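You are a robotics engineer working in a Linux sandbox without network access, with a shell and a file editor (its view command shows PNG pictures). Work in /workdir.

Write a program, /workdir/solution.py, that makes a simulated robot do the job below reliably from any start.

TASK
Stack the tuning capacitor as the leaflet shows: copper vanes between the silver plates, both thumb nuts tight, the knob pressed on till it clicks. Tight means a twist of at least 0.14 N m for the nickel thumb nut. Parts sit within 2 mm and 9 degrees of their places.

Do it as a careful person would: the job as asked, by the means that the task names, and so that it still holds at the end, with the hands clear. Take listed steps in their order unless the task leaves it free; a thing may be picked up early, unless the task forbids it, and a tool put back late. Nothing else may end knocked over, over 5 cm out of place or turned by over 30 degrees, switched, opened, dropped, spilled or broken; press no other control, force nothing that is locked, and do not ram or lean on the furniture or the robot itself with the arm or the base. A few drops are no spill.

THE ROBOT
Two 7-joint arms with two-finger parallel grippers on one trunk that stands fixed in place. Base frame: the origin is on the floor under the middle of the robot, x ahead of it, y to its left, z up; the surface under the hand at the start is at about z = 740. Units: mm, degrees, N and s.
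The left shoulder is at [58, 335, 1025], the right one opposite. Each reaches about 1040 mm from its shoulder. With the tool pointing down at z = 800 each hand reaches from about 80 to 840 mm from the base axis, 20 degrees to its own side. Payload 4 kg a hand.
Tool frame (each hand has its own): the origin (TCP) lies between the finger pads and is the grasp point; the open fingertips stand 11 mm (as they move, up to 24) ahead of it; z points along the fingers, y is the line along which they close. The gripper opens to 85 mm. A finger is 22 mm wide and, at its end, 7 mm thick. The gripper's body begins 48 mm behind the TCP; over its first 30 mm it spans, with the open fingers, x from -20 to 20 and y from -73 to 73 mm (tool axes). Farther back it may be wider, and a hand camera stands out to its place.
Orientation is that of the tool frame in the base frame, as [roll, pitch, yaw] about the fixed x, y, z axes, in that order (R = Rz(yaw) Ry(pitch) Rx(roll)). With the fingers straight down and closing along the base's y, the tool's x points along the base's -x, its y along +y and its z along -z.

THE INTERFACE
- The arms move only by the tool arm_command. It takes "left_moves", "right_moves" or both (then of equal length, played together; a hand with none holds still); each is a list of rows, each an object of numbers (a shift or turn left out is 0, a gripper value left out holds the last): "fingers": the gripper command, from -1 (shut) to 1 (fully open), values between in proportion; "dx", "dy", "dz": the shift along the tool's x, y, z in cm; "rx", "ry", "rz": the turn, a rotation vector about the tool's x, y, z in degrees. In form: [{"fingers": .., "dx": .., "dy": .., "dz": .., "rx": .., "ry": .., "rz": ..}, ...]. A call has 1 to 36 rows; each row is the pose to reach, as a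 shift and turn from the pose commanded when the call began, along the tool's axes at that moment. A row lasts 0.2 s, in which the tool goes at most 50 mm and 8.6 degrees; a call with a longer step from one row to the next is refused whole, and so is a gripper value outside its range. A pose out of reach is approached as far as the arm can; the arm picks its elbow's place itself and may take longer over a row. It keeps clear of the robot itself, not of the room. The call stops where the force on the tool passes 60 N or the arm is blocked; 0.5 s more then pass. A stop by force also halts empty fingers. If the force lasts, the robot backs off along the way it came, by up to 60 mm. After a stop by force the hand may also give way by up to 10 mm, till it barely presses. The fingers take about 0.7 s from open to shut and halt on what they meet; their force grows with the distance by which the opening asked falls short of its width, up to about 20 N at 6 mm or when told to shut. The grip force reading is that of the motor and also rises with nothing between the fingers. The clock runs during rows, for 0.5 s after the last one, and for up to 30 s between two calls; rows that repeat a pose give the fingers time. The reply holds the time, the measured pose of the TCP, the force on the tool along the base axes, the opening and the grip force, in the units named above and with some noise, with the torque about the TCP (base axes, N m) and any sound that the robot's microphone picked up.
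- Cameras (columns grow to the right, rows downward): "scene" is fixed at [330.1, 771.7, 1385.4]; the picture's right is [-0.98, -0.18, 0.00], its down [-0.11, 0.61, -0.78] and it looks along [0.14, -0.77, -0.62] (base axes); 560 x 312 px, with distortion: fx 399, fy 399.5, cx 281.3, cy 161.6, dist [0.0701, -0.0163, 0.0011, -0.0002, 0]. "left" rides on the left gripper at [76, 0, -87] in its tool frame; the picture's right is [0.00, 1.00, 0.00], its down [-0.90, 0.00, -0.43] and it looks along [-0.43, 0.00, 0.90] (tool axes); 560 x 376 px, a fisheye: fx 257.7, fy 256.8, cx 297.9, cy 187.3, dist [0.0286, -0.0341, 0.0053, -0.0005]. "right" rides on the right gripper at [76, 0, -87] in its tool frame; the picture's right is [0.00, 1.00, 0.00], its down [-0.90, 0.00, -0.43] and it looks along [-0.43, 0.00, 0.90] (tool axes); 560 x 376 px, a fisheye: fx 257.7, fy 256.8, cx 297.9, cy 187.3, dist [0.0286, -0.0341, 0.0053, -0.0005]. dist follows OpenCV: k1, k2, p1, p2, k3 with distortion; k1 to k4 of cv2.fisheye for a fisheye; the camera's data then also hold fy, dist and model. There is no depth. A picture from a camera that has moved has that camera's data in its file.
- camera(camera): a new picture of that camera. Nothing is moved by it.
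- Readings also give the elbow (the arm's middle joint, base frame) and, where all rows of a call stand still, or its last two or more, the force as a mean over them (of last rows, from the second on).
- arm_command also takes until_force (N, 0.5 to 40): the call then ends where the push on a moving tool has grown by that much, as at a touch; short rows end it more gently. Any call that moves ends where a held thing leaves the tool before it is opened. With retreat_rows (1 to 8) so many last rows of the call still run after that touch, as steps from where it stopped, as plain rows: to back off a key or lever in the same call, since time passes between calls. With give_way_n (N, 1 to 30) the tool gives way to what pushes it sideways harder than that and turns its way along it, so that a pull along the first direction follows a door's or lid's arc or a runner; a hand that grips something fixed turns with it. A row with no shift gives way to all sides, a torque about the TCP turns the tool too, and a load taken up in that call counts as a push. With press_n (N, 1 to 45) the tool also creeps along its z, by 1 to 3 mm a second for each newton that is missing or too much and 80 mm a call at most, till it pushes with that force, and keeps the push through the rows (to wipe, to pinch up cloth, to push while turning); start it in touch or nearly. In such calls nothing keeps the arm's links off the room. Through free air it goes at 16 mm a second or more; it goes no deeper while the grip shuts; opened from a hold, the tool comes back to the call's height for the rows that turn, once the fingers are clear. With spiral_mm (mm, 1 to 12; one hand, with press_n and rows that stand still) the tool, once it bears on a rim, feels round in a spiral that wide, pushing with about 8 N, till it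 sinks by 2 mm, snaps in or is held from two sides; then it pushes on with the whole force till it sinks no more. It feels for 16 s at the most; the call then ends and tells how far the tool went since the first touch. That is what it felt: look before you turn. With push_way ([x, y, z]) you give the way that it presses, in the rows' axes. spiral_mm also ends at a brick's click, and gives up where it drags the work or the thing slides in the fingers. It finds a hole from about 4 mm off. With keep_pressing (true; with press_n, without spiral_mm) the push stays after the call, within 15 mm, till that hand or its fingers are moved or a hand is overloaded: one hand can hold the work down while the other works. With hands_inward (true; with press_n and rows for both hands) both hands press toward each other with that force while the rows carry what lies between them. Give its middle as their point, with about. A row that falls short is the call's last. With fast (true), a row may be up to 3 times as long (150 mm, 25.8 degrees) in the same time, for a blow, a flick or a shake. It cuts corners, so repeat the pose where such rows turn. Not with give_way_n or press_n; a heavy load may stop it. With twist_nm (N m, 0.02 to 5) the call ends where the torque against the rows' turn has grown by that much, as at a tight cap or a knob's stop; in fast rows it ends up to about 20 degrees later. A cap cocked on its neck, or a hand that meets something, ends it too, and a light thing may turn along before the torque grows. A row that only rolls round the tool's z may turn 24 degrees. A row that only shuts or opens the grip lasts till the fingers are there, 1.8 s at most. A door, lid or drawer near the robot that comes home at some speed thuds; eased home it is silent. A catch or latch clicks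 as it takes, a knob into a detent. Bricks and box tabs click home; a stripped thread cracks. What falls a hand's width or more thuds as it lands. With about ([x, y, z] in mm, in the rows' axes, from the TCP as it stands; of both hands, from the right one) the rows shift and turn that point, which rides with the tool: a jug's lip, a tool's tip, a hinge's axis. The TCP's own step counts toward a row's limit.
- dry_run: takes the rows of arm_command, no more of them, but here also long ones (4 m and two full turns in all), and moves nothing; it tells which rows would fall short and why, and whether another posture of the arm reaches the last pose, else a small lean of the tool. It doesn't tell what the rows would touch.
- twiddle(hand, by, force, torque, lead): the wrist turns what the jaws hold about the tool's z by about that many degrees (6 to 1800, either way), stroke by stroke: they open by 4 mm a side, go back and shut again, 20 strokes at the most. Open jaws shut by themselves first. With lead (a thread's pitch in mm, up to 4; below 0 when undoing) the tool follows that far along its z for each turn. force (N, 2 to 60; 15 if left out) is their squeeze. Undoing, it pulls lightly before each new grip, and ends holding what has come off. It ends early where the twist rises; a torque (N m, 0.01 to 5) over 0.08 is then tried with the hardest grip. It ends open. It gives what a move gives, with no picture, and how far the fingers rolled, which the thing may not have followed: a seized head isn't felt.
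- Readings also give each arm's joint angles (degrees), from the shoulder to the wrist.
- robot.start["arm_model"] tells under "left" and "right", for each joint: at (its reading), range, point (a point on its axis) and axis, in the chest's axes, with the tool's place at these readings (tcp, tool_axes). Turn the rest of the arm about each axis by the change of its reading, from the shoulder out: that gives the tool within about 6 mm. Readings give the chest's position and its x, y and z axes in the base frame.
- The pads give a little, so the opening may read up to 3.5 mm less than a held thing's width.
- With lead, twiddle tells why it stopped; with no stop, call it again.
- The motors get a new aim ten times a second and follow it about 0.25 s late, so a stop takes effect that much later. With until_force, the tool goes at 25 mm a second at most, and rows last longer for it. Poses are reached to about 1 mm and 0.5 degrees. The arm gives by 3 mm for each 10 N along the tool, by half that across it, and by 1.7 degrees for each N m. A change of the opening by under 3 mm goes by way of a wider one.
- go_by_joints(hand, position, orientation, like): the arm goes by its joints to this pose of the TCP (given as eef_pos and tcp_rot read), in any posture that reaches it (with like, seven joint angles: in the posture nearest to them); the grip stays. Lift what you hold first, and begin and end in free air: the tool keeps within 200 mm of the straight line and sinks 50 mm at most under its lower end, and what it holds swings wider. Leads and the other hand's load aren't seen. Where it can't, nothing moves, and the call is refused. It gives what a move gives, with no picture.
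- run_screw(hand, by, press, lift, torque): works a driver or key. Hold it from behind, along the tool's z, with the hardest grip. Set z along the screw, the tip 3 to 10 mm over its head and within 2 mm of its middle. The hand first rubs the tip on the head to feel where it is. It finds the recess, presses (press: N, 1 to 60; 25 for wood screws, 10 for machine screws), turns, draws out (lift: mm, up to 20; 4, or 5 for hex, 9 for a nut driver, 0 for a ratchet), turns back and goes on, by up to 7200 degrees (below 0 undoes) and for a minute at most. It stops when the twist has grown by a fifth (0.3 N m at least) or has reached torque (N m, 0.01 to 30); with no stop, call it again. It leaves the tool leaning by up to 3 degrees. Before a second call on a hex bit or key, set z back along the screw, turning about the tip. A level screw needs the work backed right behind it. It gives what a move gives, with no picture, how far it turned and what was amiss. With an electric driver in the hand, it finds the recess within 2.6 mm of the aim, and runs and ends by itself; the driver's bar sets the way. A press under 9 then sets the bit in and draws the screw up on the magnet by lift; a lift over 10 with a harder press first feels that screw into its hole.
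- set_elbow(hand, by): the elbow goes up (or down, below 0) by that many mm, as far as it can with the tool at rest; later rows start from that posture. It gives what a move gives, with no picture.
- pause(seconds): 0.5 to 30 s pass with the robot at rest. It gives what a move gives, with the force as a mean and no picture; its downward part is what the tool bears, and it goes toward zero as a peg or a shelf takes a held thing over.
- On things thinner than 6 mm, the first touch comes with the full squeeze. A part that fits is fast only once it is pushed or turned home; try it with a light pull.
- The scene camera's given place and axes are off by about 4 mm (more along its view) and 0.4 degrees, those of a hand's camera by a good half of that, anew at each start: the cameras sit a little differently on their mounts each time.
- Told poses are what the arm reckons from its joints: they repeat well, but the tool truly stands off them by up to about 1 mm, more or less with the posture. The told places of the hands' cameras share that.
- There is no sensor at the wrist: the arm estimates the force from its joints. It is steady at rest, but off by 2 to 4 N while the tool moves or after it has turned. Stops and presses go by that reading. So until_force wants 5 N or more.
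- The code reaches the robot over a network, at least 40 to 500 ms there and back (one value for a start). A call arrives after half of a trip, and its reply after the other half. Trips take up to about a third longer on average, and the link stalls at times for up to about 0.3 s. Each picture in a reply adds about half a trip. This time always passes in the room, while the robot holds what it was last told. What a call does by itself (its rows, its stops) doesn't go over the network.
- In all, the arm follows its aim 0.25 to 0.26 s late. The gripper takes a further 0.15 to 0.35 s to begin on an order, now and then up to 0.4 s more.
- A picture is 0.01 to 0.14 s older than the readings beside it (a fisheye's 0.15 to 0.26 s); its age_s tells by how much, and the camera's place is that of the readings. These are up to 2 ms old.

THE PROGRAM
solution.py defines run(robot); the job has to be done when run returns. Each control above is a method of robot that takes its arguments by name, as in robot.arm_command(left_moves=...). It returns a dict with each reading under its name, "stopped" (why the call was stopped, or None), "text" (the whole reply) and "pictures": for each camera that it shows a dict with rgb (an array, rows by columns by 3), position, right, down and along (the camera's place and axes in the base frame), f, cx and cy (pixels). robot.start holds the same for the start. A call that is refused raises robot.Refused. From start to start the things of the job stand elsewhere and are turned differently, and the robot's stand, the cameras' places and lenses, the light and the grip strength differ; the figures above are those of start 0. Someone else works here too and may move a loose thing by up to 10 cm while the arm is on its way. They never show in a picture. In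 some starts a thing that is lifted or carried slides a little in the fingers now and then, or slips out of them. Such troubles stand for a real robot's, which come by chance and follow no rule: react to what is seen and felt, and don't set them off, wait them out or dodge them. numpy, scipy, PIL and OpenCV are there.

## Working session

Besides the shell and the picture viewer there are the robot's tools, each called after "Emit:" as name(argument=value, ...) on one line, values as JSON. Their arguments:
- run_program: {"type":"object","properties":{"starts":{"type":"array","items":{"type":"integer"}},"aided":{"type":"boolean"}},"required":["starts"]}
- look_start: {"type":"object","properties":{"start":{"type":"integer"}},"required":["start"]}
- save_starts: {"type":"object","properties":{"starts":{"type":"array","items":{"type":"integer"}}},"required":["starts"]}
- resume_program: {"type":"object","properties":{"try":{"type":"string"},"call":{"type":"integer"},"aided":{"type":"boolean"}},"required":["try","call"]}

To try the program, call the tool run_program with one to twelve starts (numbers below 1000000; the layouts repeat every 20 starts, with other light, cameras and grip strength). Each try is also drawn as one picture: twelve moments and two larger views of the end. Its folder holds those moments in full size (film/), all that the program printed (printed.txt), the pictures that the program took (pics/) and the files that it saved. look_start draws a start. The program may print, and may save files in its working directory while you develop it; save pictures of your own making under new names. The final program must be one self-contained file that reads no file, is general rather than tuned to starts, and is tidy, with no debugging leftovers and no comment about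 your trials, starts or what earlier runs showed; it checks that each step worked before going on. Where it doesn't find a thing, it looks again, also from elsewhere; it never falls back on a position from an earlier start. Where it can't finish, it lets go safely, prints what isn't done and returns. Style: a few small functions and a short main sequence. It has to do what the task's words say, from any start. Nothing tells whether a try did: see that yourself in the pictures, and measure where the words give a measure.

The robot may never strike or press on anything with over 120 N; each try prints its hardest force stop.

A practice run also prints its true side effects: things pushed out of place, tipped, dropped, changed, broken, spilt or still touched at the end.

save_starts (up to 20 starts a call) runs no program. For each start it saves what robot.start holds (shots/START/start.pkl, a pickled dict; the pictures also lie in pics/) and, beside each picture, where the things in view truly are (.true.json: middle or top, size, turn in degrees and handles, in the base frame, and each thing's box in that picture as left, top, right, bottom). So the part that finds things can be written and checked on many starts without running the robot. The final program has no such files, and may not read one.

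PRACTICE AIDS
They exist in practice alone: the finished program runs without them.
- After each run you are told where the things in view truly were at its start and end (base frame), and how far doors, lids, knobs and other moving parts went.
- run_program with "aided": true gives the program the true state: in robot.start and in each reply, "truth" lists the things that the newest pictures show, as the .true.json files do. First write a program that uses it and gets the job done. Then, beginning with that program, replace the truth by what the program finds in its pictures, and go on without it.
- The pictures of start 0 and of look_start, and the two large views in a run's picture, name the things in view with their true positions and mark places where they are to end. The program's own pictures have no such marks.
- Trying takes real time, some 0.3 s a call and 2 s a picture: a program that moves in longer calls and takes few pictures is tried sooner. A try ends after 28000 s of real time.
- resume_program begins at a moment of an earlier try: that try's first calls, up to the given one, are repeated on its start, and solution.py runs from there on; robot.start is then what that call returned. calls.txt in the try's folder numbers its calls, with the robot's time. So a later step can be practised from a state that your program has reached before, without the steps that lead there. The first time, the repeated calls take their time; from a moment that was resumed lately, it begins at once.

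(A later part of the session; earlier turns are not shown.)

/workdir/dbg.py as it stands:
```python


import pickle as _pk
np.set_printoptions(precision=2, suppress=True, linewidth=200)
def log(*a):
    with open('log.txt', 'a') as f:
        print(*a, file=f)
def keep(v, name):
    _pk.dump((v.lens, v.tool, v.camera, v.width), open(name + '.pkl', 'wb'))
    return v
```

```bash
cd /workdir; cat src/chart.py src/parts.py
```

```text
# ---------------------------------------------------------------- finding the things

class Chart:
    """A square of the bench as seen from straight above, blended from the views that look down on it most steeply."""

    def __init__(self, views, centre, half, z, cell=1.0, mat=None):
        self.cell, self.corner = cell, np.array(centre[:2], float) - half
        steps = np.arange(0, 2 * half + cell / 2, cell)
        self.places = self.corner + np.stack(np.meshgrid(steps, steps, indexing='ij'), -1)
        self.off_mat = np.zeros(self.places.shape[:2]) if mat is None else beyond(MAT_OUTLINE, mat, self.places)
        self.points = points = np.dstack([self.places, z - (MAT - TABLE) * (self.off_mat > 1)])
        total, colour = 1e-12, 0
        for view in views:
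            pixels = view.project(points)
            sight = view.camera[:3, 3] - points
            weight = view.clear(pixels) * (sight[..., 2] / np.linalg.norm(sight, axis=2)) ** 16
            total, colour = total + weight, colour + weight[..., None] * view.sample(pixels)
        self.seen = total > 1e-6
        self.rgb = np.maximum(colour / total[..., None], 0)
        self.blue = (self.rgb[..., 2] - self.rgb[..., 0]) / (self.rgb.sum(2) + 30)

    def index(self, places):
        cells = np.round((np.asarray(places)[..., :2] - self.corner) / self.cell).astype(int)
        return tuple(np.moveaxis(np.clip(cells, 0, len(self.places) - 1), -1, 0))

    def grain(self, image):
        """For each cell the direction in which an image changes, as a complex number of twice that angle."""
        gx, gy = np.gradient(np.atleast_3d(cv2.GaussianBlur(image, (0, 0), 0.9)), axis=(0, 1))
        grain = np.sum((gx + 1j * gy) ** 2, 2)
        return grain / (np.abs(grain) + 0.0016) * self.seen

    def lumps(self, radius, blue):
        """How much each cell looks like the middle of a lone thing of that radius that is less blue than given."""
        warm = np.clip((blue - self.blue) / 0.15, 0, 1)
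        inner, outer = (cv2.GaussianBlur(warm, (0, 0), share * radius / self.cell) for share in (0.53, 1.36))
        return inner - outer

    def search(self, edges, yaws, apart, bonus=0, image=None):
        """The poses at which the chart's edges run like the given ones, best first, each with its score."""
        edges, grain = edges[np.abs(edges[:, 5]) < 0.7], self.grain(np.log(self.rgb + 40) if image is None else image)
        n = int(np.linalg.norm(edges[:, :2], axis=1).max() / self.cell) + 3
        score, best = np.zeros(grain.shape), np.zeros(grain.shape)
        for yaw in yaws:
            R, kernel = turn('z', yaw)[:2, :2], np.zeros((2 * n + 1, 2 * n + 1), complex)
            cells = np.round(edges[:, :2] @ R.T / self.cell).astype(int) + n
            np.add.at(kernel, tuple(cells.T), -(edges[:, 3:5] @ R.T @ [1, 1j]) ** 2 / len(edges))
            here = sum(cv2.filter2D(f(grain).astype(np.float32), -1, f(kernel).astype(np.float32)) for f in (np.real, np.imag))
            score, best = np.maximum(score, here), np.where(here > score, yaw, best)
        score += bonus
        while score.max() > 0.4:
            cell = np.unravel_index(score.argmax(), score.shape)
            yield pose(self.points[cell], turn('z', best[cell])), score[cell]
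            score[np.linalg.norm(self.places - self.places[cell], axis=2) < apart] = 0


def beyond(outline, T, places):
    """How far places lie outside a convex outline that stands at a pose (below 0: inside)."""
    corners = carry(T, np.c_[outline, np.zeros(len(outline))])[:, :2]
    sides = np.roll(corners, -1, 0) - corners
    normals = sides[:, ::-1] * (1, -1) / np.linalg.norm(sides, axis=1)[:, None]
    return np.max(places[..., :2] @ normals.T - np.sum(corners * normals, 1), -1)


def nearest(views, T, count=3):
    """The views that show a place from closest by."""
    shown = [view for view in views if view.clear(view.project(T[None, :3, 3]))[0]]
    return sorted(shown, key=lambda view: np.linalg.norm(view.camera[:3, 3] - T[:3, 3]))[:count]


def along_sight(view, T, z):
    """The pose at another height that shows at the same place in a view."""
    sight = T[:3, 3] - view.camera[:3, 3]
    return pose(sight * (z - T[2, 3]) / sight[2]) @ T


def spread(kind, shift, rise=0.0, tilt=0.0):
    return [shift, shift, rise, tilt, tilt, 0 if kind.round else shift]


def best_of(fits):
    return max(fits, key=lambda fitted: fitted[1], default=(None, 0.0))


def upright(view, P):
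    """Whether a spacer shows its bore from above, as a spot less red than the brass round it."""
    rings = np.array([np.c_[circle(radius, n=12), np.full(12, SPACER.level)] for radius in (1.5, 5.2)])
    bore, face = view.sample(view.project(carry(P, rings)))[..., 0]
    return bore.mean() < 0.8 * np.median(face)


def lying_spacer(view, T, gleam=True):
    """A spacer on its side, told by its brass colour and the gleam along its back: its pose, and how well it fits."""
    patch, middle = Chart([view], T[:2, 3], 20, T[2, 3] + 9, 0.5), T[:2, 3]
    brass = patch.blue < min(np.percentile(patch.blue, 40) - 0.1, -0.06)
    for _ in range(6):
        distance = np.linalg.norm(patch.places - middle, axis=2)
        if not brass[distance < 9].any():
            return T, 0.0
        middle = patch.places[brass & (distance < 9)].mean(0)
    light, back = patch.rgb.mean(2), distance < 3.5
    gx, gy = np.gradient(light)
    across = np.sum((gx + 1j * gy)[back] ** 2)
    shiny = light[back].std() > 0.11 * light[back].mean() and abs(across) > 0.25 * np.sum((gx ** 2 + gy ** 2)[back])
    share = brass[distance < 5.5].mean() - 2 * brass[(distance > 9.5) & (distance < 13)].mean()
    log('     brassy', round(light[back].std() / light[back].mean(), 2), round(abs(across) / np.sum((gx ** 2 + gy ** 2)[back] + 1e-9), 2), round(share, 2))  # dev
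    return pose([*middle, T[2, 3]], turn('z', np.degrees(np.angle(across)) / 2 + 90)), share * (shiny or not gleam)


def fit_kind(kind, views, guesses):
    """Fit a part from the best of some guesses, level or else askew: (part, share of its edges that are there)."""
    if kind.on_rim:
        rough = [fit(kind.edges, views, turned(guesses[-1], yaw), [5, 5, 0, 0, 0, 15], reaches=(10, 8, 6, 4, 2)) for yaw in range(0, 360, 30)]
        guesses = [T for T, _ in sorted(rough, key=lambda fitted: -fitted[1])[:3]]
    if kind is TOP and guesses[0][2, 3] < MAT + 0.1:
        guesses = [*guesses, guesses[0] @ ON_BUSH]
    P, share = best_of(fit(kind.edges, views, T, spread(kind, 4), reaches=WIDE) for T in guesses)
    if kind is SPACER and not (share > 0.62 and upright(views[0], P)):
        kind, (P, share) = LYING, best_of(lying_spacer(views[0], T) for T in guesses)
    elif kind.radius > 30:
        askew, better = fit(kind.edges, views, P, spread(kind, 4, 8, 10), reaches=WIDE)
        if better > share + 0.1:
            P, share = askew, better - 0.02 - 0.004 * tilt_of(askew)
    return Part(kind, P), share


def examine(kind, views, guesses):
    """Of the ways in which a part can lie, the one that fits the views best."""
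    fits = [fit_kind(way, views, guesses) for way in kind.family if not way.on_rim or guesses[0][2, 3] > MAT - 5]
    if len(fits) > 1: log('     ways', [round(float(share), 2) for _, share in fits])  # dev
    return best_of(fits)


def confirm(part, views):
    """A part's exact pose from the views so far, and how well the last of them shows it there."""
    kind, P = part
    if kind is LYING:
        Q, share = lying_spacer(views[-1], P, gleam=False)
        return pose(Q[:3, 3], P[:3, :3]), share
    P = fit(kind.edges, views, P, spread(kind, 3, 0.5))[0]
    return P, fit(kind.edges, views[-1:], P, spread(kind, 0.3))[1]


def find_mat(views):
    chart = Chart(views, (550, 50), 600, MAT, 4)
    return next(chart.search(MAT_EDGES, range(-90, 90, 2), 30, image=2 * chart.blue), [None])[0]


def find_frame(views, mat, edges):
    guesses = Chart(views, mat[:2, 3], 360, MAT + FRAME.level, 2).search(FRAME.edges[FRAME.edges[:, 2] < 30], range(0, 180, 3), 40)
    guesses = islice((at_height(T, MAT) for T, _ in guesses if beyond(MAT_OUTLINE, mat, T[:3, 3]) < 50), 4)
    F, share = best_of(fit(edges, nearest(views, T, 2), turned(T, yaw), [5, 5, 3, 0, 0, 3], reaches=(10, 8) + WIDE)
                       for T in guesses for yaw in (0, 180))
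    log('frame', F is not None and twist(F), round(share, 2))  # dev
    return at_height(F, MAT) if share > 0.4 else None


def candidates(kind, views, mat):
    """The places on and round the mat that look like a part, best first, each with its score."""
    chart = Chart(views, mat[:2, 3], 380, MAT + kind.level + 9 * (kind in (PLATE, TOP)), 1 if kind.radius < 15 else 2, mat)
    bonus = chart.lumps(kind.radius, -0.06) if kind is SPACER else 0
    if kind.on_rim:
        bonus = chart.lumps(0.8 * kind.radius, np.median(chart.blue[chart.off_mat < 0]) - 0.03) - (chart.off_mat > 0)
    return islice(chart.search(kind.edges, [0] if kind.round else range(0, 360, 4), max(10, 0.9 * kind.radius), bonus), 60)


def find_parts(views, mat, frame, wanted):
    """The loose parts on and round the mat, up to the wanted number of each name."""
    parts = []
    for kind in (way for kind in (PLATE, TOP, VANE, KNOB, NUT, SPACER) for way in kind.family):
        namesakes = [P for k, P in parts if k.name == kind.name]
        for T, score in candidates(kind, views, mat) if len(namesakes) < wanted[kind.name] else ():
            off, near = beyond(MAT_OUTLINE, mat, T[:3, 3]), nearest(views, T)
            taken = kind.radius < 30 and any(beyond(k.outline, P, T[:3, 3]) < 2 for k, P in [(FRAME, frame), *parts])
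            if off > 100 or not near or taken or beyond(FRAME.outline, frame, T[:3, 3]) < -25:
                continue
            on_rails, on_mat, on_table = (raised(along_sight(near[0], T, z + kind.level), -kind.level) for z in (RAIL, MAT, TABLE))
            off = beyond(MAT_OUTLINE, mat, (on_mat[:3, 3] + on_table[:3, 3]) / 2)
            part, share = examine(kind, near, [on_table] if off > 2.5 else [on_mat, on_rails][:1 + (kind in (PLATE, TOP, VANE))])
            log('  found', kind.name, kind.family.index(kind), part.kind.family.index(part.kind), part.kind is LYING, twist(part.pose), round(score, 2), round(share, 2))  # dev
            plain = share > 0.55 and share + score > 1.38 or share > 0.64 and off < 0 and kind is not SPACER
            if plain and all(np.linalg.norm((part.pose - P)[:2, 3]) > 8 for P in namesakes):
                parts.append(part)
                namesakes.append(part.pose)
            if len(namesakes) == wanted[kind.name]:
                break
    return parts


# ---------------------------------------------------------------- the kit (x runs from the shaft to the rods)

TABLE, MAT, RAIL = 740.0, 751.0, 760.4
RODS, SHAFT, ROD_TOP, SHAFT_TOP, BASE_TOP = [(15, 45), (15, -45)], (-13, 0), 100.5, 103.0, 21.3
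ALL_ROUND = range(0, 360, 15)

Hold = namedtuple('Hold', 'x ys top deepest width headings')
Part = namedtuple('Part', 'kind pose')


def mirrored(half):
    return np.array([(x, -y) for x, y in half[::-1]] + half, float)


class Kind:
    """A kind of part: its body as (outline, height) pairs, its edges, the height of the plainest ones, and its holds.

    A part that lies wrongly is a kind of its own; tip is the tool's lean at which it is let go to right it.
    """

    def __init__(self, name, solids, edges, level, holds=(), round_=False, tip=0):
        self.name, self.solids, self.edges, self.level = name, solids, np.vstack(edges), level
        self.holds, self.round, self.tip, self.family, self.on_rim = holds, round_, tip, [self], False
        self.outline = solids[0][0]
        self.hull = np.array([(*corner, z) for outline, top in solids for corner in outline for z in (0, top)])
        self.radius = np.linalg.norm(self.outline, axis=1).max()

    def add_toppled(self, angle, edges, level, holds, tip):
        """Add a way to lie after a fall, turned over by an angle; the edges are given as on the upright part."""
        T = pose(axes=turn('yz', [angle, 180])) @ pose(-self.hull[:, 2].max() / 2 * UP)
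        T = raised(T, -carry(T, self.hull)[:, 2].min())
        hull, edges, R = carry(T, self.hull), np.vstack(edges), T[:3, :3].T
        edges = np.c_[carry(T, edges[:, :3]), edges[:, 3:6] @ R, -edges[:, 6:9], edges[:, 9:12] @ R, edges[:, 12]]
        solid = hull[ConvexHull(hull[:, :2]).vertices, :2], hull[:, 2].max()
        kind = Kind(self.name, [solid], [edges], level, holds, self.round and angle == 180, tip)
        kind.hull, kind.family, kind.on_rim = hull, self.family, angle < 135
        self.family.append(kind)
        return kind


MAT_OUTLINE = box(164.7, 280)
MAT_EDGES = rim(MAT_OUTLINE, 0, BLUE, pitch=6, trim=4)
COLLARS = [(RODS[0], 6.9, 31.8), (RODS[1], 6.9, 31.8), (SHAFT, 9.4, 37.8)]
COLLAR_EDGES = np.vstack([edges for c, r, z in COLLARS for edges in (
    ring(r, z + 0.7, c, WARM, FAR), ring(r, BASE_TOP, c, WARM, NEAR), post(r, 22, 31, c, WARM))])
FRAME = Kind('frame', [(box(53, 72), BASE_TOP), *[(circle(r, c), z) for c, r, z in COLLARS],
                       *[(circle(3, c), ROD_TOP) for c in RODS], (circle(3.5, SHAFT), SHAFT_TOP)],
             [rim(box(45.3, 64.3), 17.6, LIGHT, FAR, bulge=3.6, trim=3), rim(box(48.7, 67.6), 14.8, LIGHT, NEAR, trim=4),
              *[ring(2, ROD_TOP, c) for c in RODS], ring(2, SHAFT_TOP, SHAFT),
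              *[post(3, 87.5, 98.5, c) for c in (*RODS, SHAFT)]], 15)

PLATE_OUTLINE = mirrored([(20.1, 36.1), (6.2, 53.1), (-16, 53.1)])
PLATE = Kind('silver plate', [(PLATE_OUTLINE, 1.5)],
             [rim(PLATE_OUTLINE, 1.5, trim=1), ring(3.1, 1.5, (0, 45)), ring(3.1, 1.5, (0, -45))], 1.5,
             [Hold(2, (0, 4, -4, 8, -8, 14, -14, 23, -23, 26, -26), 1.5, -6.5, 36, (90, -90))])

VANE_OUTLINE = np.vstack([circle(42.1, n=25, start=-90, end=90), [(-9.1, 8), (-9.1, -8)]])
VANE = Kind('copper vane', [(VANE_OUTLINE, 1.8), (circle(9.5), 11.5)],
            [rim(VANE_OUTLINE, 1.8, pitch=2.5), ring(9.5, 11.9), rim(box(3.1, 3.1), 11.9, DARK, pitch=1, trim=0.7)], 1.8,
            [Hold(0, (0,), 11.9, 3, 19, ALL_ROUND)])

TOP_OUTLINE = mirrored([(10.1, 54.9), (-13.8, 54.9), (-40.8, 13)])
TOP = Kind('top plate', [(TOP_OUTLINE, 6), (circle(8.1, (-28, 0)), 13)],
           [rim(TOP_OUTLINE, 6, seen=FAR, trim=1), rim(TOP_OUTLINE, 0, seen=NEAR, trim=1), ring(3.4, 6, (0, 45)),
            ring(3.4, 6, (0, -45)), ring(8.1, 13, (-28, 0), WARM), ring(3.2, 13, (-28, 0), DARK)], 6,
           [Hold(-15.4, (0, 6, -6, 12, -12), 6, -6.5, 51, (90, -90)), Hold(-28, (0,), 13, 6.8, 16.2, ALL_ROUND)])
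ON_BUSH = pose([0, 0, 1.3], turn('y', 7.6))

SPACER = Kind('spacer', [(circle(6.6), 10)],
              [ring(6.6, 10), ring(3.7, 10, tone=DARK), ring(6.3, 0, seen=NEAR), post(6.4, 1, 9)], 10,
              [Hold(0, (0,), 10, 1, 13, ALL_ROUND)], True)
LYING = Kind('spacer', [(box(5.2, 6.6), 13)], [rim(box(5, 6.5), 9)], 9,
             [Hold(0, (0,), 6.5, 1, 13, (0, 180)), Hold(0, (0,), 11, 1, 11, (90, -90)), Hold(0, (0,), 4.5, 1, 14, range(0, 360, 5))],
             tip=35)
NUT = Kind('thumb nut', [(circle(11.5), 13.5)], [ring(10.95, 13.5), ring(3.03, 13.5, tone=DARK), ring(10.7, 0, seen=NEAR)],
           13.5, [Hold(0, (0,), 13.5, 2.5, 22, ALL_ROUND)], True)
KNOB = Kind('knob', [(circle(21), 2.5), (circle(15), 18.5)], [ring(20.9, 0.3, tone=DARK), ring(14.7, 17.8)], 8,
            [Hold(0, (0,), 18, 6, 30, ALL_ROUND)], True)

VANE_BACK = [rim(VANE_OUTLINE, 0, pitch=2.5), rim(box(3.1, 3.1), 0, DARK, pitch=1, trim=0.7)]
SLANTING = VANE.add_toppled(163, VANE_BACK, 9,
                            [Hold(x, (y * side,), top, 0.6, 52.5, (across * side - 90, across * side + 90)) for side in (1, -1)
                             for x, y, top, across in ((9.7, 14.8, 3.4, 30), (15, 4.1, 3, 15))], 75)
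VANE.add_toppled(180, VANE_BACK, 11, [Hold(16.3, (0,), 11, 1, 51.5, (90, -90))], 75)
TOP.add_toppled(167, [rim(TOP_OUTLINE, 0, seen=FAR, trim=1), rim(TOP_OUTLINE, 6, seen=NEAR, trim=1),
                      ring(3.4, 0, (0, 45)), ring(3.4, 0, (0, -45)), ring(8.1, -4, (-28, 0), WARM), ring(3.7, -3.5, (-28, 0), DARK)], 10,
                [Hold(-14, (0,), 5.8, 0.6, 51, (90, -90))], 75)
NUT.add_toppled(180, [ring(10.95, 4), ring(7, 0), ring(3.2, 0.5, tone=DARK)], 10,
                [Hold(0, (0,), 9.5, 0.6, 22, ALL_ROUND)], 55)
NUT.add_toppled(90, [ring(10.95, 13.5, seen=NEAR), ring(10.95, 4, seen=NEAR), post(10.95, 4.5, 13.5), ring(7, 0, seen=NEAR),
                     ring(10.95, 13.5, seen=ABOVE), ring(3.1, 13.5, seen=ABOVE), ring(3.1, 0, seen=BELOW)], 17,
                [Hold(-2, (0,), 11, 2, 22, (0,))], 45)
KNOB.add_toppled(180, [ring(20.9, 0), ring(3.2, 0)], 18, [Hold(0, (0,), 17, 8, 42, ALL_ROUND)], 55)
KNOB.add_toppled(110, [ring(20.9, 0.3), ring(14.9, 18, seen=NEAR), post(14.9, 10, 18)], 20,
                 [Hold(8, (0,), 19, 9, 42, (0,))], 55)


def leaflet():
    """The parts in the leaflet's order, each with its seat on the frame."""
    for layer in range(4):
        z = 31.8 + 11.5 * layer
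        yield Part(PLATE, pose([15, 0, z]))
        yield from (Part(SPACER, pose([*rod, z + 1.5])) for rod in RODS)
        yield Part(VANE, pose([*SHAFT, z + 6])) if layer < 3 else Part(TOP, pose([15, 0, z + 11.5]))
    yield from (Part(NUT, pose([*rod, 83.8])) for rod in RODS)
    yield Part(KNOB, pose([*SHAFT, 92.3]))
```

```bash
cd /workdir; cat src/core.py src/vis.py src/dbg.py; cat build.py ed.py; cat x_lying.py
```

```text
"""Stacks a tuning capacitor: plates, spacers and vanes, then the top plate, two thumb nuts and the knob."""
from collections import Counter, namedtuple
from contextlib import suppress
from functools import lru_cache, partial
from itertools import islice, product

import cv2
import numpy as np
from scipy.ndimage import grey_erosion
from scipy.spatial import ConvexHull
from scipy.spatial.transform import Rotation


class Mishap(Exception):
    """A step did not go as planned."""


# ---------------------------------------------------------------- poses (mm, degrees)

UP = np.array([0.0, 0.0, 1.0])
inv = np.linalg.inv


def turn(axis, degrees):
    return Rotation.from_euler(axis, degrees, degrees=True).as_matrix()


def pose(place=(0, 0, 0), axes=np.eye(3)):
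    T = np.eye(4)
    T[:3, :3], T[:3, 3] = axes, place
    return T


def nudge(v):
    """The pose of a shift (mm) and a rotation vector (degrees)."""
    return pose(v[:3], Rotation.from_rotvec(v[3:6], degrees=True).as_matrix())


def twist(T):
    return np.r_[T[:3, 3], Rotation.from_matrix(T[:3, :3]).as_rotvec(degrees=True)]


def carry(T, points):
    return np.asarray(points, float) @ T[:3, :3].T + T[:3, 3]


def raised(T, by):
    return pose(by * UP) @ T


def at_height(T, z):
    return raised(T, z - T[2, 3])


def yaw_of(T):
    return np.degrees(np.arctan2(T[1, 0], T[0, 0]))


def tilt_of(T):
    return np.degrees(np.arccos(min(abs(T[2, 2]), 1)))


def turned(T, yaw):
    return T @ pose(axes=turn('z', yaw))


# ---------------------------------------------------------------- the robot

def downward(heading, lean=0.0):
    """Tool axes for fingers that point down, the hand camera looking along the heading."""
    return turn('z', heading) @ turn('y', 180 - lean)


def steep(T):
    """A tool pose with a strong lean taken out: on its way by the joints the tool would swing low."""
    lean = np.degrees(np.arctan2(T[2, 0], -T[2, 2]))
    return T @ pose(axes=turn('y', -lean)) if abs(lean) > 40 else T


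def fingertips(width):
    """How far the fingertips stand ahead of the TCP at an opening."""
    return np.sqrt(57.5 ** 2 - (width / 2 - 5.5) ** 2) - 33.3


def finger_blocks(width):
    """The fingers as blocks in the tool frame: half size along x, span along y, span along z."""
    y, z = width / 2, fingertips(width)
    return [(11, (y, y + 7), (z - 38, z)), (10, (y + 6, y + 13), (z - 38, z - 6)),
            (14, (y, y + 27), (z - 46, z - 37)), (14, (y, y + 31), (z - 56, z - 45)), (20, (y, y / 2 + 49), (z - 72, z - 52))]


class View:
    """A hand camera's picture, with the camera's pose."""

    def __init__(self, picture, tool, width, mount):
        self.lens, self.tool, self.width = picture, tool, width
        self.rgb = picture['rgb'].astype(np.float32)
        axes = Rotation.from_matrix(np.c_[picture['right'], picture['down'], picture['along']]).as_matrix()
        self.told = pose(picture['position'], axes)
        self.camera = self.told @ mount
        self.open = np.zeros(self.rgb.shape[:2], np.uint8)
        cv2.circle(self.open, (int(picture['cx']), int(picture['cy'])), 278, 1, -1)
        cv2.rectangle(self.open, (0, 0), self.open.shape[::-1], 0, 8)
        self.open[325:] = 0
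        for half, ys, zs in finger_blocks(width):
            for side in (1, -1):
                corners = [(x, side * y, z) for x in (-half, 0, half) for y in ys for z in np.linspace(*zs, 3)]
                hull = cv2.convexHull(self.project(carry(tool, corners)).round().astype(np.int32))
                cv2.fillConvexPoly(self.open, hull, 0)
                cv2.polylines(self.open, [hull], True, 0, 3)

    def project(self, points, camera=None):
        q = carry(inv(self.camera if camera is None else camera), points)
        r = np.hypot(q[..., 0], q[..., 1]) + 1e-9
        a = np.arctan2(r, q[..., 2])
        a = np.where(a < 1.4, a * np.polyval([*self.lens['dist'][::-1], 1], a * a), 9) / r
        return np.stack([self.lens['cx'] + self.lens['f'] * a * q[..., 0],
                         self.lens['cy'] + self.lens['fy'] * a * q[..., 1]], -1)

    def clear(self, pixels):
        """Which pixels show the room, not the picture's border or the gripper."""
        u, v = np.clip(np.nan_to_num(pixels), 0, np.array(self.open.shape[::-1]) - 1).astype(int).T
        return self.open[v, u].T > 0

    def sample(self, pixels, image=None):
        return cv2.remap(self.rgb if image is None else image, pixels.astype(np.float32), None, cv2.INTER_CUBIC)


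class Arm:
    UPPER, FORE, HAND = 420.8, 314.3, 309.6

    def __init__(self, robot, side):
        self.robot, self.side = robot, side
        self.sign = 1 if side == 'left' else -1
        self.shoulder = np.array([60.0, 330.0 * self.sign, 1025.0])
        self.mount = np.eye(4)
        self.park = pose([380, 480 * self.sign, 1080], downward(-90 * self.sign))
        self.calibrated = self.clicked = False
        self.read(robot.start)

    def read(self, reply, aim=None):
        self.reply, self.stopped = reply, reply.get('stopped')
        self.clicked |= 'snap' in str(reply.get('heard'))
        self.tool = pose(reply[self.side + '_eef_pos'], turn('xyz', reply[self.side + '_tcp_rot']))
        self.width, self.squeeze = reply[self.side + '_width'], reply[self.side + '_finger_force']
        self.force = np.array(reply[self.side + '_ft_force'])  # dev
        kept = aim is not None and not self.stopped and np.abs(twist(inv(aim) @ self.tool)).max() < 2
        self.aim = aim if kept else self.tool
        trace(self)  # dev
        return reply

    def call(self, control, aim=None, **arguments):
        """Use one of the robot's controls; a refused call may have moved the arm, so it is read anew."""
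        try:
            return self.read(control(**arguments), aim)
        except self.robot.Refused as refusal:
            self.read(self.robot.pause(seconds=0.5), self.aim)
            raise Mishap(f'refused: {refusal}') from None

    def posture(self, T):
        """Elbow-up joint angles for a tool pose, or None where it is out of easy reach."""
        w = T[:3, 3] - self.HAND * T[:3, 2] - self.shoulder
        span = np.linalg.norm(w)
        if not 262 < span < 728:
            return None
        azimuth = np.degrees(np.arctan2(w[1], w[0]))
        elbow = np.degrees(np.arccos((span ** 2 - self.UPPER ** 2 - self.FORE ** 2) / (2 * self.UPPER * self.FORE)))
        upper = np.degrees(np.arccos(w[2] / span) - np.arcsin(self.FORE * np.sin(np.radians(elbow)) / span))
        M = turn('yz', [upper + elbow, azimuth]).T @ T[:3, :3]
        a, b, c = np.degrees([np.arctan2(M[1, 2], M[0, 2]), np.arccos(min(M[2, 2], 1)), np.arctan2(-M[2, 1], M[2, 0])])
        q = np.array([-azimuth * self.sign, upper, 0, elbow, a * self.sign, b, c * self.sign])
        return q if abs(a) < 80 and 12 < b < 112 and abs(c) < 168 else None

    def travel(self, T):
        like = self.posture(T)
        if like is None:
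            raise Mishap('a place is out of reach')
        angles = Rotation.from_matrix(T[:3, :3]).as_euler('xyz', degrees=True)
        self.call(self.robot.go_by_joints, T, hand=self.side, position=T[:3, 3].tolist(), orientation=angles.tolist(),
                  like=like.tolist())

    def move(self, T, step=30.0, rest=0, **options):
        """A straight move to a tool pose, step mm a row."""
        v = twist(inv(self.aim) @ T)
        n = int(np.clip(np.ceil(max(np.linalg.norm(v[:3]) / step, np.linalg.norm(v[3:]) / 8)), 1, 36 - rest))
        shares = [(i + 1) / n for i in range(n)] + [1] * rest
        rows = [dict(zip(('dx', 'dy', 'dz', 'rx', 'ry', 'rz'), (s * v / [10, 10, 10, 1, 1, 1]).tolist())) for s in shares]
        self.call(self.robot.arm_command, T, **{self.side + '_moves': rows}, **options)

    def feel(self, T, step, force):
        """Move toward a pose till the tool touches; a stop counts as a touch only if it comes again at once."""
        for attempt in range(3):
            height = self.tool[2, 3]
            self.move(T, step, until_force=force)
            if not self.stopped or (attempt and self.tool[2, 3] > height - 2):
                return

    def fingers(self, width):
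        rows = [{'fingers': float(np.clip(width / 42.5 - 1, -1, 1))}]
        self.call(self.robot.arm_command, self.aim, **{self.side + '_moves': rows})

    def look(self):
        reply = self.robot.camera(camera=self.side)
        if self.side + '_eef_pos' in reply:
            self.read(reply, self.aim)
        keep(View(reply['pictures'][self.side], self.tool, self.width, self.mount))  # dev
        return View(reply['pictures'][self.side], self.tool, self.width, self.mount)


# ---------------------------------------------------------------- edge models and their fit to pictures

ANY, LIGHT, DARK = (0, 0, 0), (0.58, 0.58, 0.58), (-0.58, -0.58, -0.58)
WARM, BLUE = (0.6, 0.2, -0.77), (-0.77, 0, 0.64)
ALWAYS, NEAR, FAR, ABOVE, BELOW = (0, 0), (1, 0), (-1, 0), (0, 1), (0, -1)
WIDE, NARROW = (6, 5, 4, 3, 2, 1.5), (3, 2, 1.5, 1.5)


def rim(corners, z, tone=ANY, seen=ALWAYS, bulge=0.0, pitch=2.0, trim=0.0):
    """Edge samples along a level, anticlockwise outline: point, tangent, tone, side seen from, bulge."""
    rows = []
    for a, b in zip(np.array(corners, float), np.roll(corners, -1, 0)):
        length = np.linalg.norm(b - a)
        n, t = max(1, round((length - 2 * trim) / pitch)), (b - a) / length
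        side = (seen[0] * t[1], -seen[0] * t[0], seen[1])
        rows += [[*(a + t * (trim + (length - 2 * trim) * (i + 0.5) / n)), z, *t, 0, *tone, *side, bulge] for i in range(n)]
    return np.array(rows)


def circle(radius, centre=(0, 0), n=None, start=0, end=360):
    a = np.radians(np.linspace(start, end, n or max(16, int(radius * 4)), endpoint=end - start < 360))
    return np.array(centre) + radius * np.c_[np.cos(a), np.sin(a)]


def ring(radius, z, centre=(0, 0), tone=ANY, seen=ALWAYS):
    n = max(16, int(radius * 4))
    return rim(circle(radius / np.cos(np.pi / n), centre, n), z, tone, seen)


def post(radius, low, high, centre=(0, 0), tone=ANY):
    """Edge samples along both flanks of an upright cylinder."""
    heights = np.arange(low + 0.75, high, 1.5)
    return np.array([[*centre, z, 0, 0, way, *tone, 0, 0, 0, radius] for z in heights for way in (1, -1)])


def box(x, y, centre=(0, 0)):
    return np.array([(x, -y), (x, y), (-x, y), (-x, -y)]) + centre


def find_edges(view, model, T, reach):
    """For each visible sample the nearest strong edge across it: (samples, normals, edge pixels, contrast)."""
    points, tangents = carry(T, model[:, :3]), model[:, 3:6] @ T[:3, :3].T
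    sight = view.camera[:3, 3] - points
    distance = np.linalg.norm(sight, axis=1)
    facing = np.sum(model[:, 9:12] @ T[:3, :3].T * sight, 1) >= 0
    pixels = view.project(points)
    along = view.project(points + 0.1 * tangents) - pixels
    length = np.linalg.norm(along, axis=1) + 1e-9
    along /= length[:, None]
    normal = np.c_[-along[:, 1], along[:, 0]]
    sideways = np.cross(tangents, sight)
    sideways /= np.linalg.norm(sideways, axis=1)[:, None] + 1e-9
    points = points + model[:, 12:] * sideways
    pixels = view.project(points)
    ok = view.clear(pixels) & facing & (length * distance > 0.02 * view.lens['f'])
    if not ok.any():
        return np.zeros((0, 3)), np.zeros((0, 2)), np.zeros((0, 2)), np.zeros(0), ok
    points, pixels, along, normal, tone = points[ok], pixels[ok], along[ok], normal[ok], model[ok, 6:9]
    steps = np.arange(-reach - 1.0, reach + 1.01, 0.5)
    line = pixels[:, None] + steps[:, None] * normal[:, None]
    profile = sum(view.sample(line + s * along[:, None]) for s in (-0.8, 0, 0.8)) / 3
    slope = profile[:, :-2] - profile[:, 2:]
    strength = np.where(tone.any(1)[:, None], np.sum(slope * tone[:, None], 2), np.linalg.norm(slope, axis=2))
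    before, here, after = strength[:, :-2], strength[:, 1:-1], strength[:, 2:]
    score = np.where((here >= before) & (here > after), here, 0) * np.exp(-0.7 * (steps[2:-2] / reach) ** 2)
    i, best = np.arange(len(score)), score.argmax(1)
    before, here, after = before[i, best], here[i, best], after[i, best]
    offset = steps[2:-2][best] + 0.25 * (after - before) / np.maximum(2 * here - before - after, 1e-3)
    contrast = np.where(score[i, best] > 0, here, 0)
    return carry(inv(T), points), normal, pixels + np.clip(offset, -reach, reach)[:, None] * normal, contrast, ok


def fit(model, views, T, spread, held=False, about=np.eye(4), mount_spread=None, reaches=NARROW):
    """Refine a thing's pose on the edges in the views; a held thing's pose is relative to the tool.

    spread: how far the pose may be off (mm, degrees) along and round the axes of about, a pose on the thing.
    Returns the pose, the share of its edges that are there and, with mount_spread, the camera's offset.
    """
    prior = np.maximum(np.r_[spread, np.zeros(6) if mount_spread is None else mount_spread], 1e-4)
    free, x = np.flatnonzero(prior > 1e-3), np.zeros(12)
    cameras = [view.camera for view in views]
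    if not views:
        return T, 0.0

    def moved(x):
        return T @ about @ nudge(x[:6]) @ inv(about)

    def placed(view, x):
        return view.tool @ moved(x) if held else moved(x)

    def misfit(x, edges):
        return np.concatenate([np.sum(normal * (view.project(carry(placed(view, x), points), camera @ nudge(x[6:])) - found), 1)
                               for view, camera, (points, normal, found, *_) in zip(views, cameras, edges)])

    for reach in reaches:
        for view, camera in zip(views, cameras):
            view.camera = camera @ nudge(x[6:])
        edges = [find_edges(view, model, placed(view, x), reach) for view in views]
        contrast = np.concatenate([e[3] for e in edges])
        if len(contrast) < 8:
            return T, 0.0
        trust = np.clip((contrast - 4) / 16, 0, 1)
        r = misfit(x, edges)
        J = np.array([misfit(x + 0.01 * np.eye(12)[k], edges) - r for k in free]).T / 0.01
        step = np.zeros(len(free))
        for _ in range(6):
            w = trust / (1 + ((r + J @ step) / (0.35 * reach)) ** 2) ** 2
            step = -np.linalg.solve(J.T @ (J * w[:, None]) + np.diag(prior[free] ** -2),
                                    J.T @ (w * r) + x[free] / prior[free] ** 2)
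        x[free] += step
    share = float(np.mean((np.abs(r + J @ step) < 0.9) * np.clip((contrast - 4) / 6, 0, 1)))
    for view, camera in zip(views, cameras):
        view.camera = camera @ nudge(x[6:])
    return moved(x), share


import pickle as _pk
np.set_printoptions(precision=2, suppress=True, linewidth=200)
_N = [0]
def log(*a):
    with open('log.txt', 'a') as f:
        print(*a, file=f)
    with open('trace.txt', 'a') as f:
        print(*a, file=f)
def trace(arm):
    r = arm.reply
    with open('trace.txt', 'a') as f:
        print('      .', r.get('t'), arm.side[0], arm.tool[:3, 3], 'w', arm.width, 'F', arm.force, r.get('stopped') or '', r.get('heard') or '', file=f)
def keep(v):
    _N[0] += 1
    _pk.dump((v.lens, v.tool, v.camera, v.width), open(f'v{_N[0]:03d}.pkl', 'wb'))
    with open('trace.txt', 'a') as f:
        print('      view', _N[0], file=f)
def describe(p, P):
    if p.arm is None: return 'NONE'
    def hl(T): return f"h{np.degrees(np.arctan2(-T[1,0],-T[0,0])):.0f}/l{np.degrees(np.arcsin(-T[2,0])):.0f}"
    return f"{P[:3,3].round()} {p.arm.side[0]} c{p.cost:.1f} w{p.width} ov{p.overlap:.1f} at{carry(p.grip,[0,0,fingertips(p.width)])[:2].round()} {hl(P@p.grip)}>{hl(p.goal@p.grip)} drop{p.drop:.1f} v{_N[0]}"
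import sys
s=''.join(open(f'src/{n}.py').read() for n in 'core vis parts chart plan job'.split())
if 'final' in sys.argv:
    s=''.join(l for l in s.splitlines(True) if not l.rstrip().endswith('# dev'))
else:
    s+=open('src/dbg.py').read()
    for extra in sys.argv[1:]: s+='\n'+open(extra).read()
open('solution.py','w').write(s); compile(s,'solution.py','exec'); print(len(s.splitlines()),'lines')
def sub(f,a,b,n=1):
    f='src/'+f+'.py' if '.' not in f else f
    s=open(f).read(); assert s.count(a)==n,(f,a,s.count(a)); open(f,'w').write(s.replace(a,b))
def run(robot):
    """Dev: only the awkward spacers, stacked straight on the collars."""
    job = Job(robot)
    job.survey()
    odd = [p for p in job.parts if p.kind is LYING]
    job.todo = [Part(SPACER, pose([*RODS[i % 2], 31.8 + 10 * (i // 2)])) for i in range(8)]
    global find_parts
    plain = find_parts
    def find_parts(views, mat, frame, wanted):
        parts = plain(views, mat, frame, Counter(step.kind for step in list(leaflet())[:0]) + wanted + Counter({PLATE: 4, VANE: 3, TOP: 1, KNOB: 1, NUT: 2}))
        return parts
    real = Job.place
    def place(self, kind, seat, attempt):
        lying = [p for p in self.parts if p.kind is LYING]
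        if lying:
            keepers = [p for p in self.parts if p.kind is SPACER]
            for p in keepers:
                self.parts[[q is p for q in self.parts].index(True)] = Part(Kind('other', SPACER.solids, [SPACER.edges], 10), p.pose)
        return real(self, kind, seat, attempt)
    Job.place = place
    for _ in odd:
        if not job.do_next():
            break
    job.finish()
    print('lying', len(odd), 'done', len(job.stack))
```

```bash
cd /workdir; grep -n "LYING\|def laid" -A0 old5/*.py; sed -n '/^def plan_move/,/^def plan_/p' old5/plan.py; sed -n '/^def laid/,/^def /p' old5/*.py | head -20; sed -n '/def fetch/,/def push_down/p' old5/job.py; sed -n '/def inspect/,/def slide/p' old5/job.py; sed -n '/^def lying_spacer/,/^def /p' old5/chart.py
```

```text
old5/chart.py:114:        kind, (P, share) = LYING, best_of(lying_spacer(views[0], T) for T in guesses)
--
old5/chart.py:125:    if kind is LYING:
--
old5/chart.py:163:            log('  found', kind.name, part.kind is LYING, twist(part.pose), round(score, 2), round(share, 2))  # dev
--
old5/job.py:170:        seen, share = examine(SPACER if kind is LYING else kind, views, guesses)
--
old5/job.py:174:        log('  inspect', seen.kind.name, seen.kind is LYING, twist(inv(guesses[-1]) @ seen.pose), round(share, 2))  # dev
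--
old5/parts.py:57:LYING = Kind('spacer', [(box(5.2, 6.6), 13)], [rim(box(5, 6.5), 9)], 9,
--
old5/plan.py:126:    if part.kind is LYING:
--
old5/plan.py:143:    if kind is LYING:
--
old5/plan.py:207:def laid(kind, goal):
--
old5/plan.py:209:    if kind is LYING and tilt_of(goal) > 40:
def plan_move(arms, relief, part, S, direct):
    """A plan to lay a part where it can be taken better: a plate off-centre on its rails, a spacer on its end, or to a free spot."""
    kind, P = part
    takes, choices = holds(arms, relief, part), []
    spots = [turned(spot, yaw) for spot in relief.free_spots(kind.radius + 10) for yaw in range(0, 360, 30)]
    if kind in (PLATE, TOP):
        shifted = ([turned(relief.free_rest(P) @ pose([0, y, 0]), yaw) for y in (17, -17) for yaw in (0, 180)] if kind is PLATE
                   else [P @ pose([x, 0, 0]) for x in (14, -14)])
        better = [Q for Q in shifted if plan_seating(arms, relief, Part(kind, Q), S).overlap > direct.overlap + 1.5]
        choices.append(best_plan(relief, P, takes, better, 4))
    if kind is LYING:
        tipped = [pose([0, 0, 8], turn('y', angle)) @ pose([0, 0, -6.5]) for angle in (56, -56)]
        across = [take for take in takes if abs(take.grip[1, 1]) > 0.99]
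        choices.append(best_plan(relief, P, across, [spot @ T for spot in spots for T in tipped], 0.5))
    if direct.arm is None:
        detour = best_plan(relief, P, takes, spots, 8 if kind in (PLATE, TOP) else 1)
        choices.append(detour._replace(cost=detour.cost + 2.5))
    return min(choices, key=lambda plan: plan.cost, default=NO_PLAN)


def plan_for(arms, relief, part, S):
def laid(kind, goal):
    """A part as it comes to rest when let go at a goal."""
    if kind is LYING and tilt_of(goal) > 40:
        middle = carry(goal, [0, 0, 6.5]) - 7 * np.sign(goal[2, 0]) * goal[:3, 0]
        return Part(SPACER, pose([*middle[:2], MAT]))
    return Part(kind, goal)


# ---------------------------------------------------------------- edge models and their fit to pictures

ANY, LIGHT, DARK = (0, 0, 0), (0.58, 0.58, 0.58), (-0.58, -0.58, -0.58)
WARM, BLUE = (0.6, 0.2, -0.77), (-0.77, 0, 0.64)
ALWAYS, NEAR, FAR = 0, 1, -1
WIDE, NARROW = (6, 5, 4, 3, 2, 1.5), (3, 2, 1.5, 1.5)


def rim(corners, z, tone=ANY, seen=ALWAYS, bulge=0.0, pitch=2.0, trim=0.0):
    def fetch(self, part, seat):
        """Take up a part so that it can go on its seat, moving it first if need be: its plan."""
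        self.parts = [other for other in self.parts if other is not part]
        for _ in range(12 if part.kind is PLATE else 4):
            self.relief.stand(self.things(), part.pose)
            plan = plan_for(self.arms, self.relief, part, self.frame @ seat)[0]
            if part.kind is PLATE and plan.cost > 6:
                part = self.slide(part.pose)
                continue
            self.ready(plan.arm)
            part, views = self.inspect(part.kind, [part.pose], plan.grip)
            plan, final = plan_for(self.arms, self.relief, part, self.frame @ seat)
            log('  plan', final, describe(plan, part.pose))  # dev
            if plan.arm is self.arm:
                self.pick(part, plan, views)
                if final:
                    return plan
                self.set_down(plan.goal @ plan.grip)
                part = laid(part.kind, plan.goal)
        raise Mishap(f'the {part.kind.name} cannot be taken well')

    def push_down(self, part, seat):
    def inspect(self, kind, guesses, grip):
        """Look from above at a part that should lie at one of some poses: the part as it is, and the views."""
        self.arm.fingers(85)
        views = [self.view_at(guesses[-1] @ grip)]
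        seen, share = examine(SPACER if kind is LYING else kind, views, guesses)
        if abs(seen.pose[2, 3] - guesses[-1][2, 3]) > 0.5:
            views.append(self.look_from(camera_over(self.arm.aim)))
            seen, share = examine(kind, views, guesses)
        log('  inspect', seen.kind.name, seen.kind is LYING, twist(inv(guesses[-1]) @ seen.pose), round(share, 2))  # dev
        if share < 0.55:
            raise Mishap(f'the {kind.name} is not where it was')
        return seen, views

    def slide(self, P):
def lying_spacer(view, T, gleam=True):
    """A spacer on its side, told by its brass colour and the gleam along its back: its pose, and how well it fits."""
    patch, middle = Chart([view], T[:2, 3], 20, T[2, 3] + 9, 0.5), T[:2, 3]
    brass = patch.blue < min(np.percentile(patch.blue, 40) - 0.1, -0.06)
    for _ in range(6):
        distance = np.linalg.norm(patch.places - middle, axis=2)
        if not brass[distance < 9].any():
            return T, 0.0
        middle = patch.places[brass & (distance < 9)].mean(0)
    light, back = patch.rgb.mean(2), distance < 3.5
    gx, gy = np.gradient(light)
    across = np.sum((gx + 1j * gy)[back] ** 2)
    shiny = light[back].std() > 0.11 * light[back].mean() and abs(across) > 0.25 * np.sum((gx ** 2 + gy ** 2)[back])
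    share = brass[distance < 5.5].mean() - 2 * brass[(distance > 9.5) & (distance < 13)].mean()
    log('     brassy', round(light[back].std() / light[back].mean(), 2), round(abs(across) / np.sum((gx ** 2 + gy ** 2)[back] + 1e-9), 2), round(share, 2))  # dev
    return pose([*middle, T[2, 3]], turn('z', np.degrees(np.angle(across)) / 2 + 90)), share * (shiny or not gleam)


def examine(kind, views, guesses):
```

```bash
cd /workdir; cat off.py lg.py s1.py; ls runs | tail -30; for s in 82 89 94; do echo == $s; grep -n "found spacer . . True" runs/037_start$s/log.txt | cut -c1-110 | head -14; done
```

```text
import sys,time,pickle,types
from dev import *
def trace(a): pass
LOG=[]
def log(*a): LOG.append(' '.join(map(str,a)))
_N=[0]
for f in 'core vis parts chart plan job'.split(): exec(open('src/'+f+'.py').read())
exec('def describe'+open('src/dbg.py').read().split('def describe')[1])
_r=types.SimpleNamespace(start=pickle.load(open('shots/0/start.pkl','rb')))
arms=[Arm(_r,'left'),Arm(_r,'right')]
def scene(run,n,stacked=0,cache={}):
    """survey that begins with view n"""
    V=[load(View,f'runs/{run}/v{i:03d}.pkl') for i in range(n,n+7)]
    todo=list(leaflet()); stack,todo=todo[:stacked],todo[stacked:]
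    mat=find_mat(V[:1]); V=V[1:]; F=find_frame(V,mat,FRAME.edges); mat=fit(MAT_EDGES,V,mat,[6,6,0,0,0,2],reaches=(10,8)+WIDE)[0]
    parts=find_parts(V,mat,F,Counter(s.kind.name for s in todo))
    things=[Part(FRAME,F),*[Part(k,F@s) for k,s in stack],*parts]
    return Relief(V,mat,things,[P for k,P in parts if k is PLATE],[]),things,F
import sys,re
# lg.py run start [first last]: compact log
L=open(f'runs/{int(sys.argv[1]):03d}_start{sys.argv[2]}/log.txt').read().split('\n')
a,b=(int(sys.argv[3]),int(sys.argv[4])) if len(sys.argv)>3 else (0,99); st=0; out=''
for l in L:
    if l.startswith('STEP'): st=int(l.split()[1])
    if not a<=st<=b or (('found' in l or 'brassy' in l) and 'all' not in sys.argv): continue
    l=re.sub(r'-?\d+\.\d\d+',lambda m:f'{float(m.group()):.2f}' if abs(float(m.group()))<1 else f'{float(m.group()):.1f}',l)
    l=re.sub(r'-?\b0\.(?![0-9])','0',l); l=re.sub(r' +',' ',l).replace('[ ','[').replace(' ]',']').replace(' 0 0 0]',']').replace('0.','.') if 0 else re.sub(r' +',' ',l).replace('[ ','[').replace(' ]',']').replace(' 0 0 0]',']')
    l=re.sub(r"'chest axes.*?\]\]', ",'',l).replace('the twist at the wrist rose to the ','').replace('fingers ','')
    l=l.replace(' False','').replace('silver ','').replace('copper ','')
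    out+=('\n' if not l.startswith(' ') else ' |')+l
print(out)
import sys
from dev import *
def trace(a): pass
def log(*a): print(*a)
for f in 'core vis parts chart'.split(): exec(open('src/'+f+'.py').read())
# s1.py run start cols zoom n n n  -> v/s.png
run,st,cols=sys.argv[1],sys.argv[2],int(sys.argv[3]); z=float(sys.argv[4]); ims=[]
for n in sys.argv[5:]:
    v=load(View,f'runs/{int(run):03d}_start{st}/v{int(n):03d}.pkl'); im=bgr(v.rgb)
    if z>1:
        c=v.project(carry(v.tool,[[0,0,25]]))[0]; w,h=280/z*1.4,188/z*1.6
        M=np.array([[z,0,-(c[0]-w/2*1.0)*z],[0,z,-(c[1]-h/2)*z]]); im=cv2.warpAffine(im,M,(int(w*z),int(h*z)),flags=cv2.INTER_CUBIC)
    else: im=cv2.resize(im,None,fx=z,fy=z,interpolation=cv2.INTER_AREA)
    ims.append(label(im,n))
sheet(ims,cols,'v/s.png')
027_start71
027_start73
027_start75
027_start76
027_start78
028_start2
028_start3
029_start10
029_start6
029_start9
030_start10
030_start13
031_start10
032_start10
033_start10
034_start10
035_start2
035_start6
035_start9
036_start60
037_start82
037_start84
037_start85
037_start87
037_start88
037_start89
037_start92
037_start94
037_start97
037_start99
== 82
29:  found spacer 0 0 True [258.62 273.5  740.     0.     0.    20.51] 1.1 1.0
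31:  found spacer 0 0 True [235.03 319.51 740.     0.     0.    59.59] 1.06 0.91
199:  found spacer 0 0 True [234.76 319.48 740.     0.     0.    60.22] 1.05 0.93
201:  found spacer 0 0 True [338.62 161.11 751.     0.     0.    30.14] 0.96 1.0
220:  found spacer 0 0 True [339.19  44.55 751.     0.     0.    60.57] 1.06 0.98
222:  found spacer 0 0 True [339.05 161.94 751.     0.     0.    30.28] 0.95 1.0
238:  found spacer 0 0 True [339.24  45.05 751.     0.     0.    59.89] 1.26 1.0
240:  found spacer 0 0 True [339.49 161.35 751.     0.     0.    30.27] 0.9 0.96
260:  found spacer 0 0 True [339.08  45.01 751.     0.     0.    59.98] 1.03 0.97
== 89
28:  found spacer 0 0 True [744.97 339.59 740.     0.     0.     1.36] 1.21 1.0
30:  found spacer 0 0 True [359.02  27.59 740.     0.     0.   171.74] 1.11 1.0
156:  found spacer 0 0 True [744.24 340.03 740.     0.     0.     3.41] 1.23 1.0
158:  found spacer 0 0 True [358.81  27.63 740.     0.     0.   172.89] 1.0 1.0
223:  found spacer 0 0 True [744.56 339.06 740.     0.     0.     1.22] 1.17 1.0
242:  found spacer 0 0 True [289.25 313.04 740.     0.     0.     0.  ] 0.77 0.0
244:  found spacer 0 0 True [805.23 453.85 740.     0.     0.   167.54] 0.73 0.15
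246:  found spacer 0 0 True [411.93 307.58 751.     0.     0.   177.89] 0.73 0.0
248:  found spacer 0 0 True [656.39 357.02 751.     0.     0.     0.2 ] 0.73 0.0
250:  found spacer 0 0 True [443.57 235.29 751.     0.     0.     0.97] 0.72 1.0
341:  found spacer 0 0 True [630.77  -4.86 751.     0.     0.   177.21] 0.76 0.93
428:  found spacer 0 0 True [514.06 -56.26 751.     0.     0.     0.22] 0.83 0.99
520:  found spacer 0 0 True [514.16 -55.59 751.     0.     0.     1.04] 1.17 0.99
535:  found spacer 0 0 True [514.16 -56.65 751.     0.     0.     1.01] 1.06 1.0
== 94
30:  found spacer 0 0 True [657.13 236.62 740.     0.     0.     0.79] 1.02 0.97
208:  found spacer 0 0 True [601.45  -7.01 751.     0.     0.   179.66] 0.9 0.97
227:  found spacer 0 0 True [553.88 -67.77 751.     0.     0.   135.78] 1.01 1.0
250:  found spacer 0 0 True [555.2  -67.2  751.     0.     0.   136.37] 1.23 1.0
266:  found spacer 0 0 True [554.43 -67.8  751.     0.     0.   136.97] 0.96 0.99
281:  found spacer 0 0 True [554.53 -67.89 751.     0.     0.   137.82] 1.09 1.0
296:  found spacer 0 0 True [554.69 -67.58 751.     0.     0.   137.27] 0.99 1.0
317:  found spacer 0 0 True [554.49 -67.95 751.     0.     0.   137.2 ] 1.03 1.0
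332:  found spacer 0 0 True [554.6  -67.22 751.     0.     0.   136.34] 1.23 1.0
353:  found spacer 0 0 True [554.5  -67.87 751.     0.     0.   136.83] 0.98 0.99
368:  found spacer 0 0 True [554.7  -67.62 751.     0.     0.   137.37] 1.07 1.0
383:  found spacer 0 0 True [554.63 -67.74 751.     0.     0.   136.75] 1.05 1.0
```

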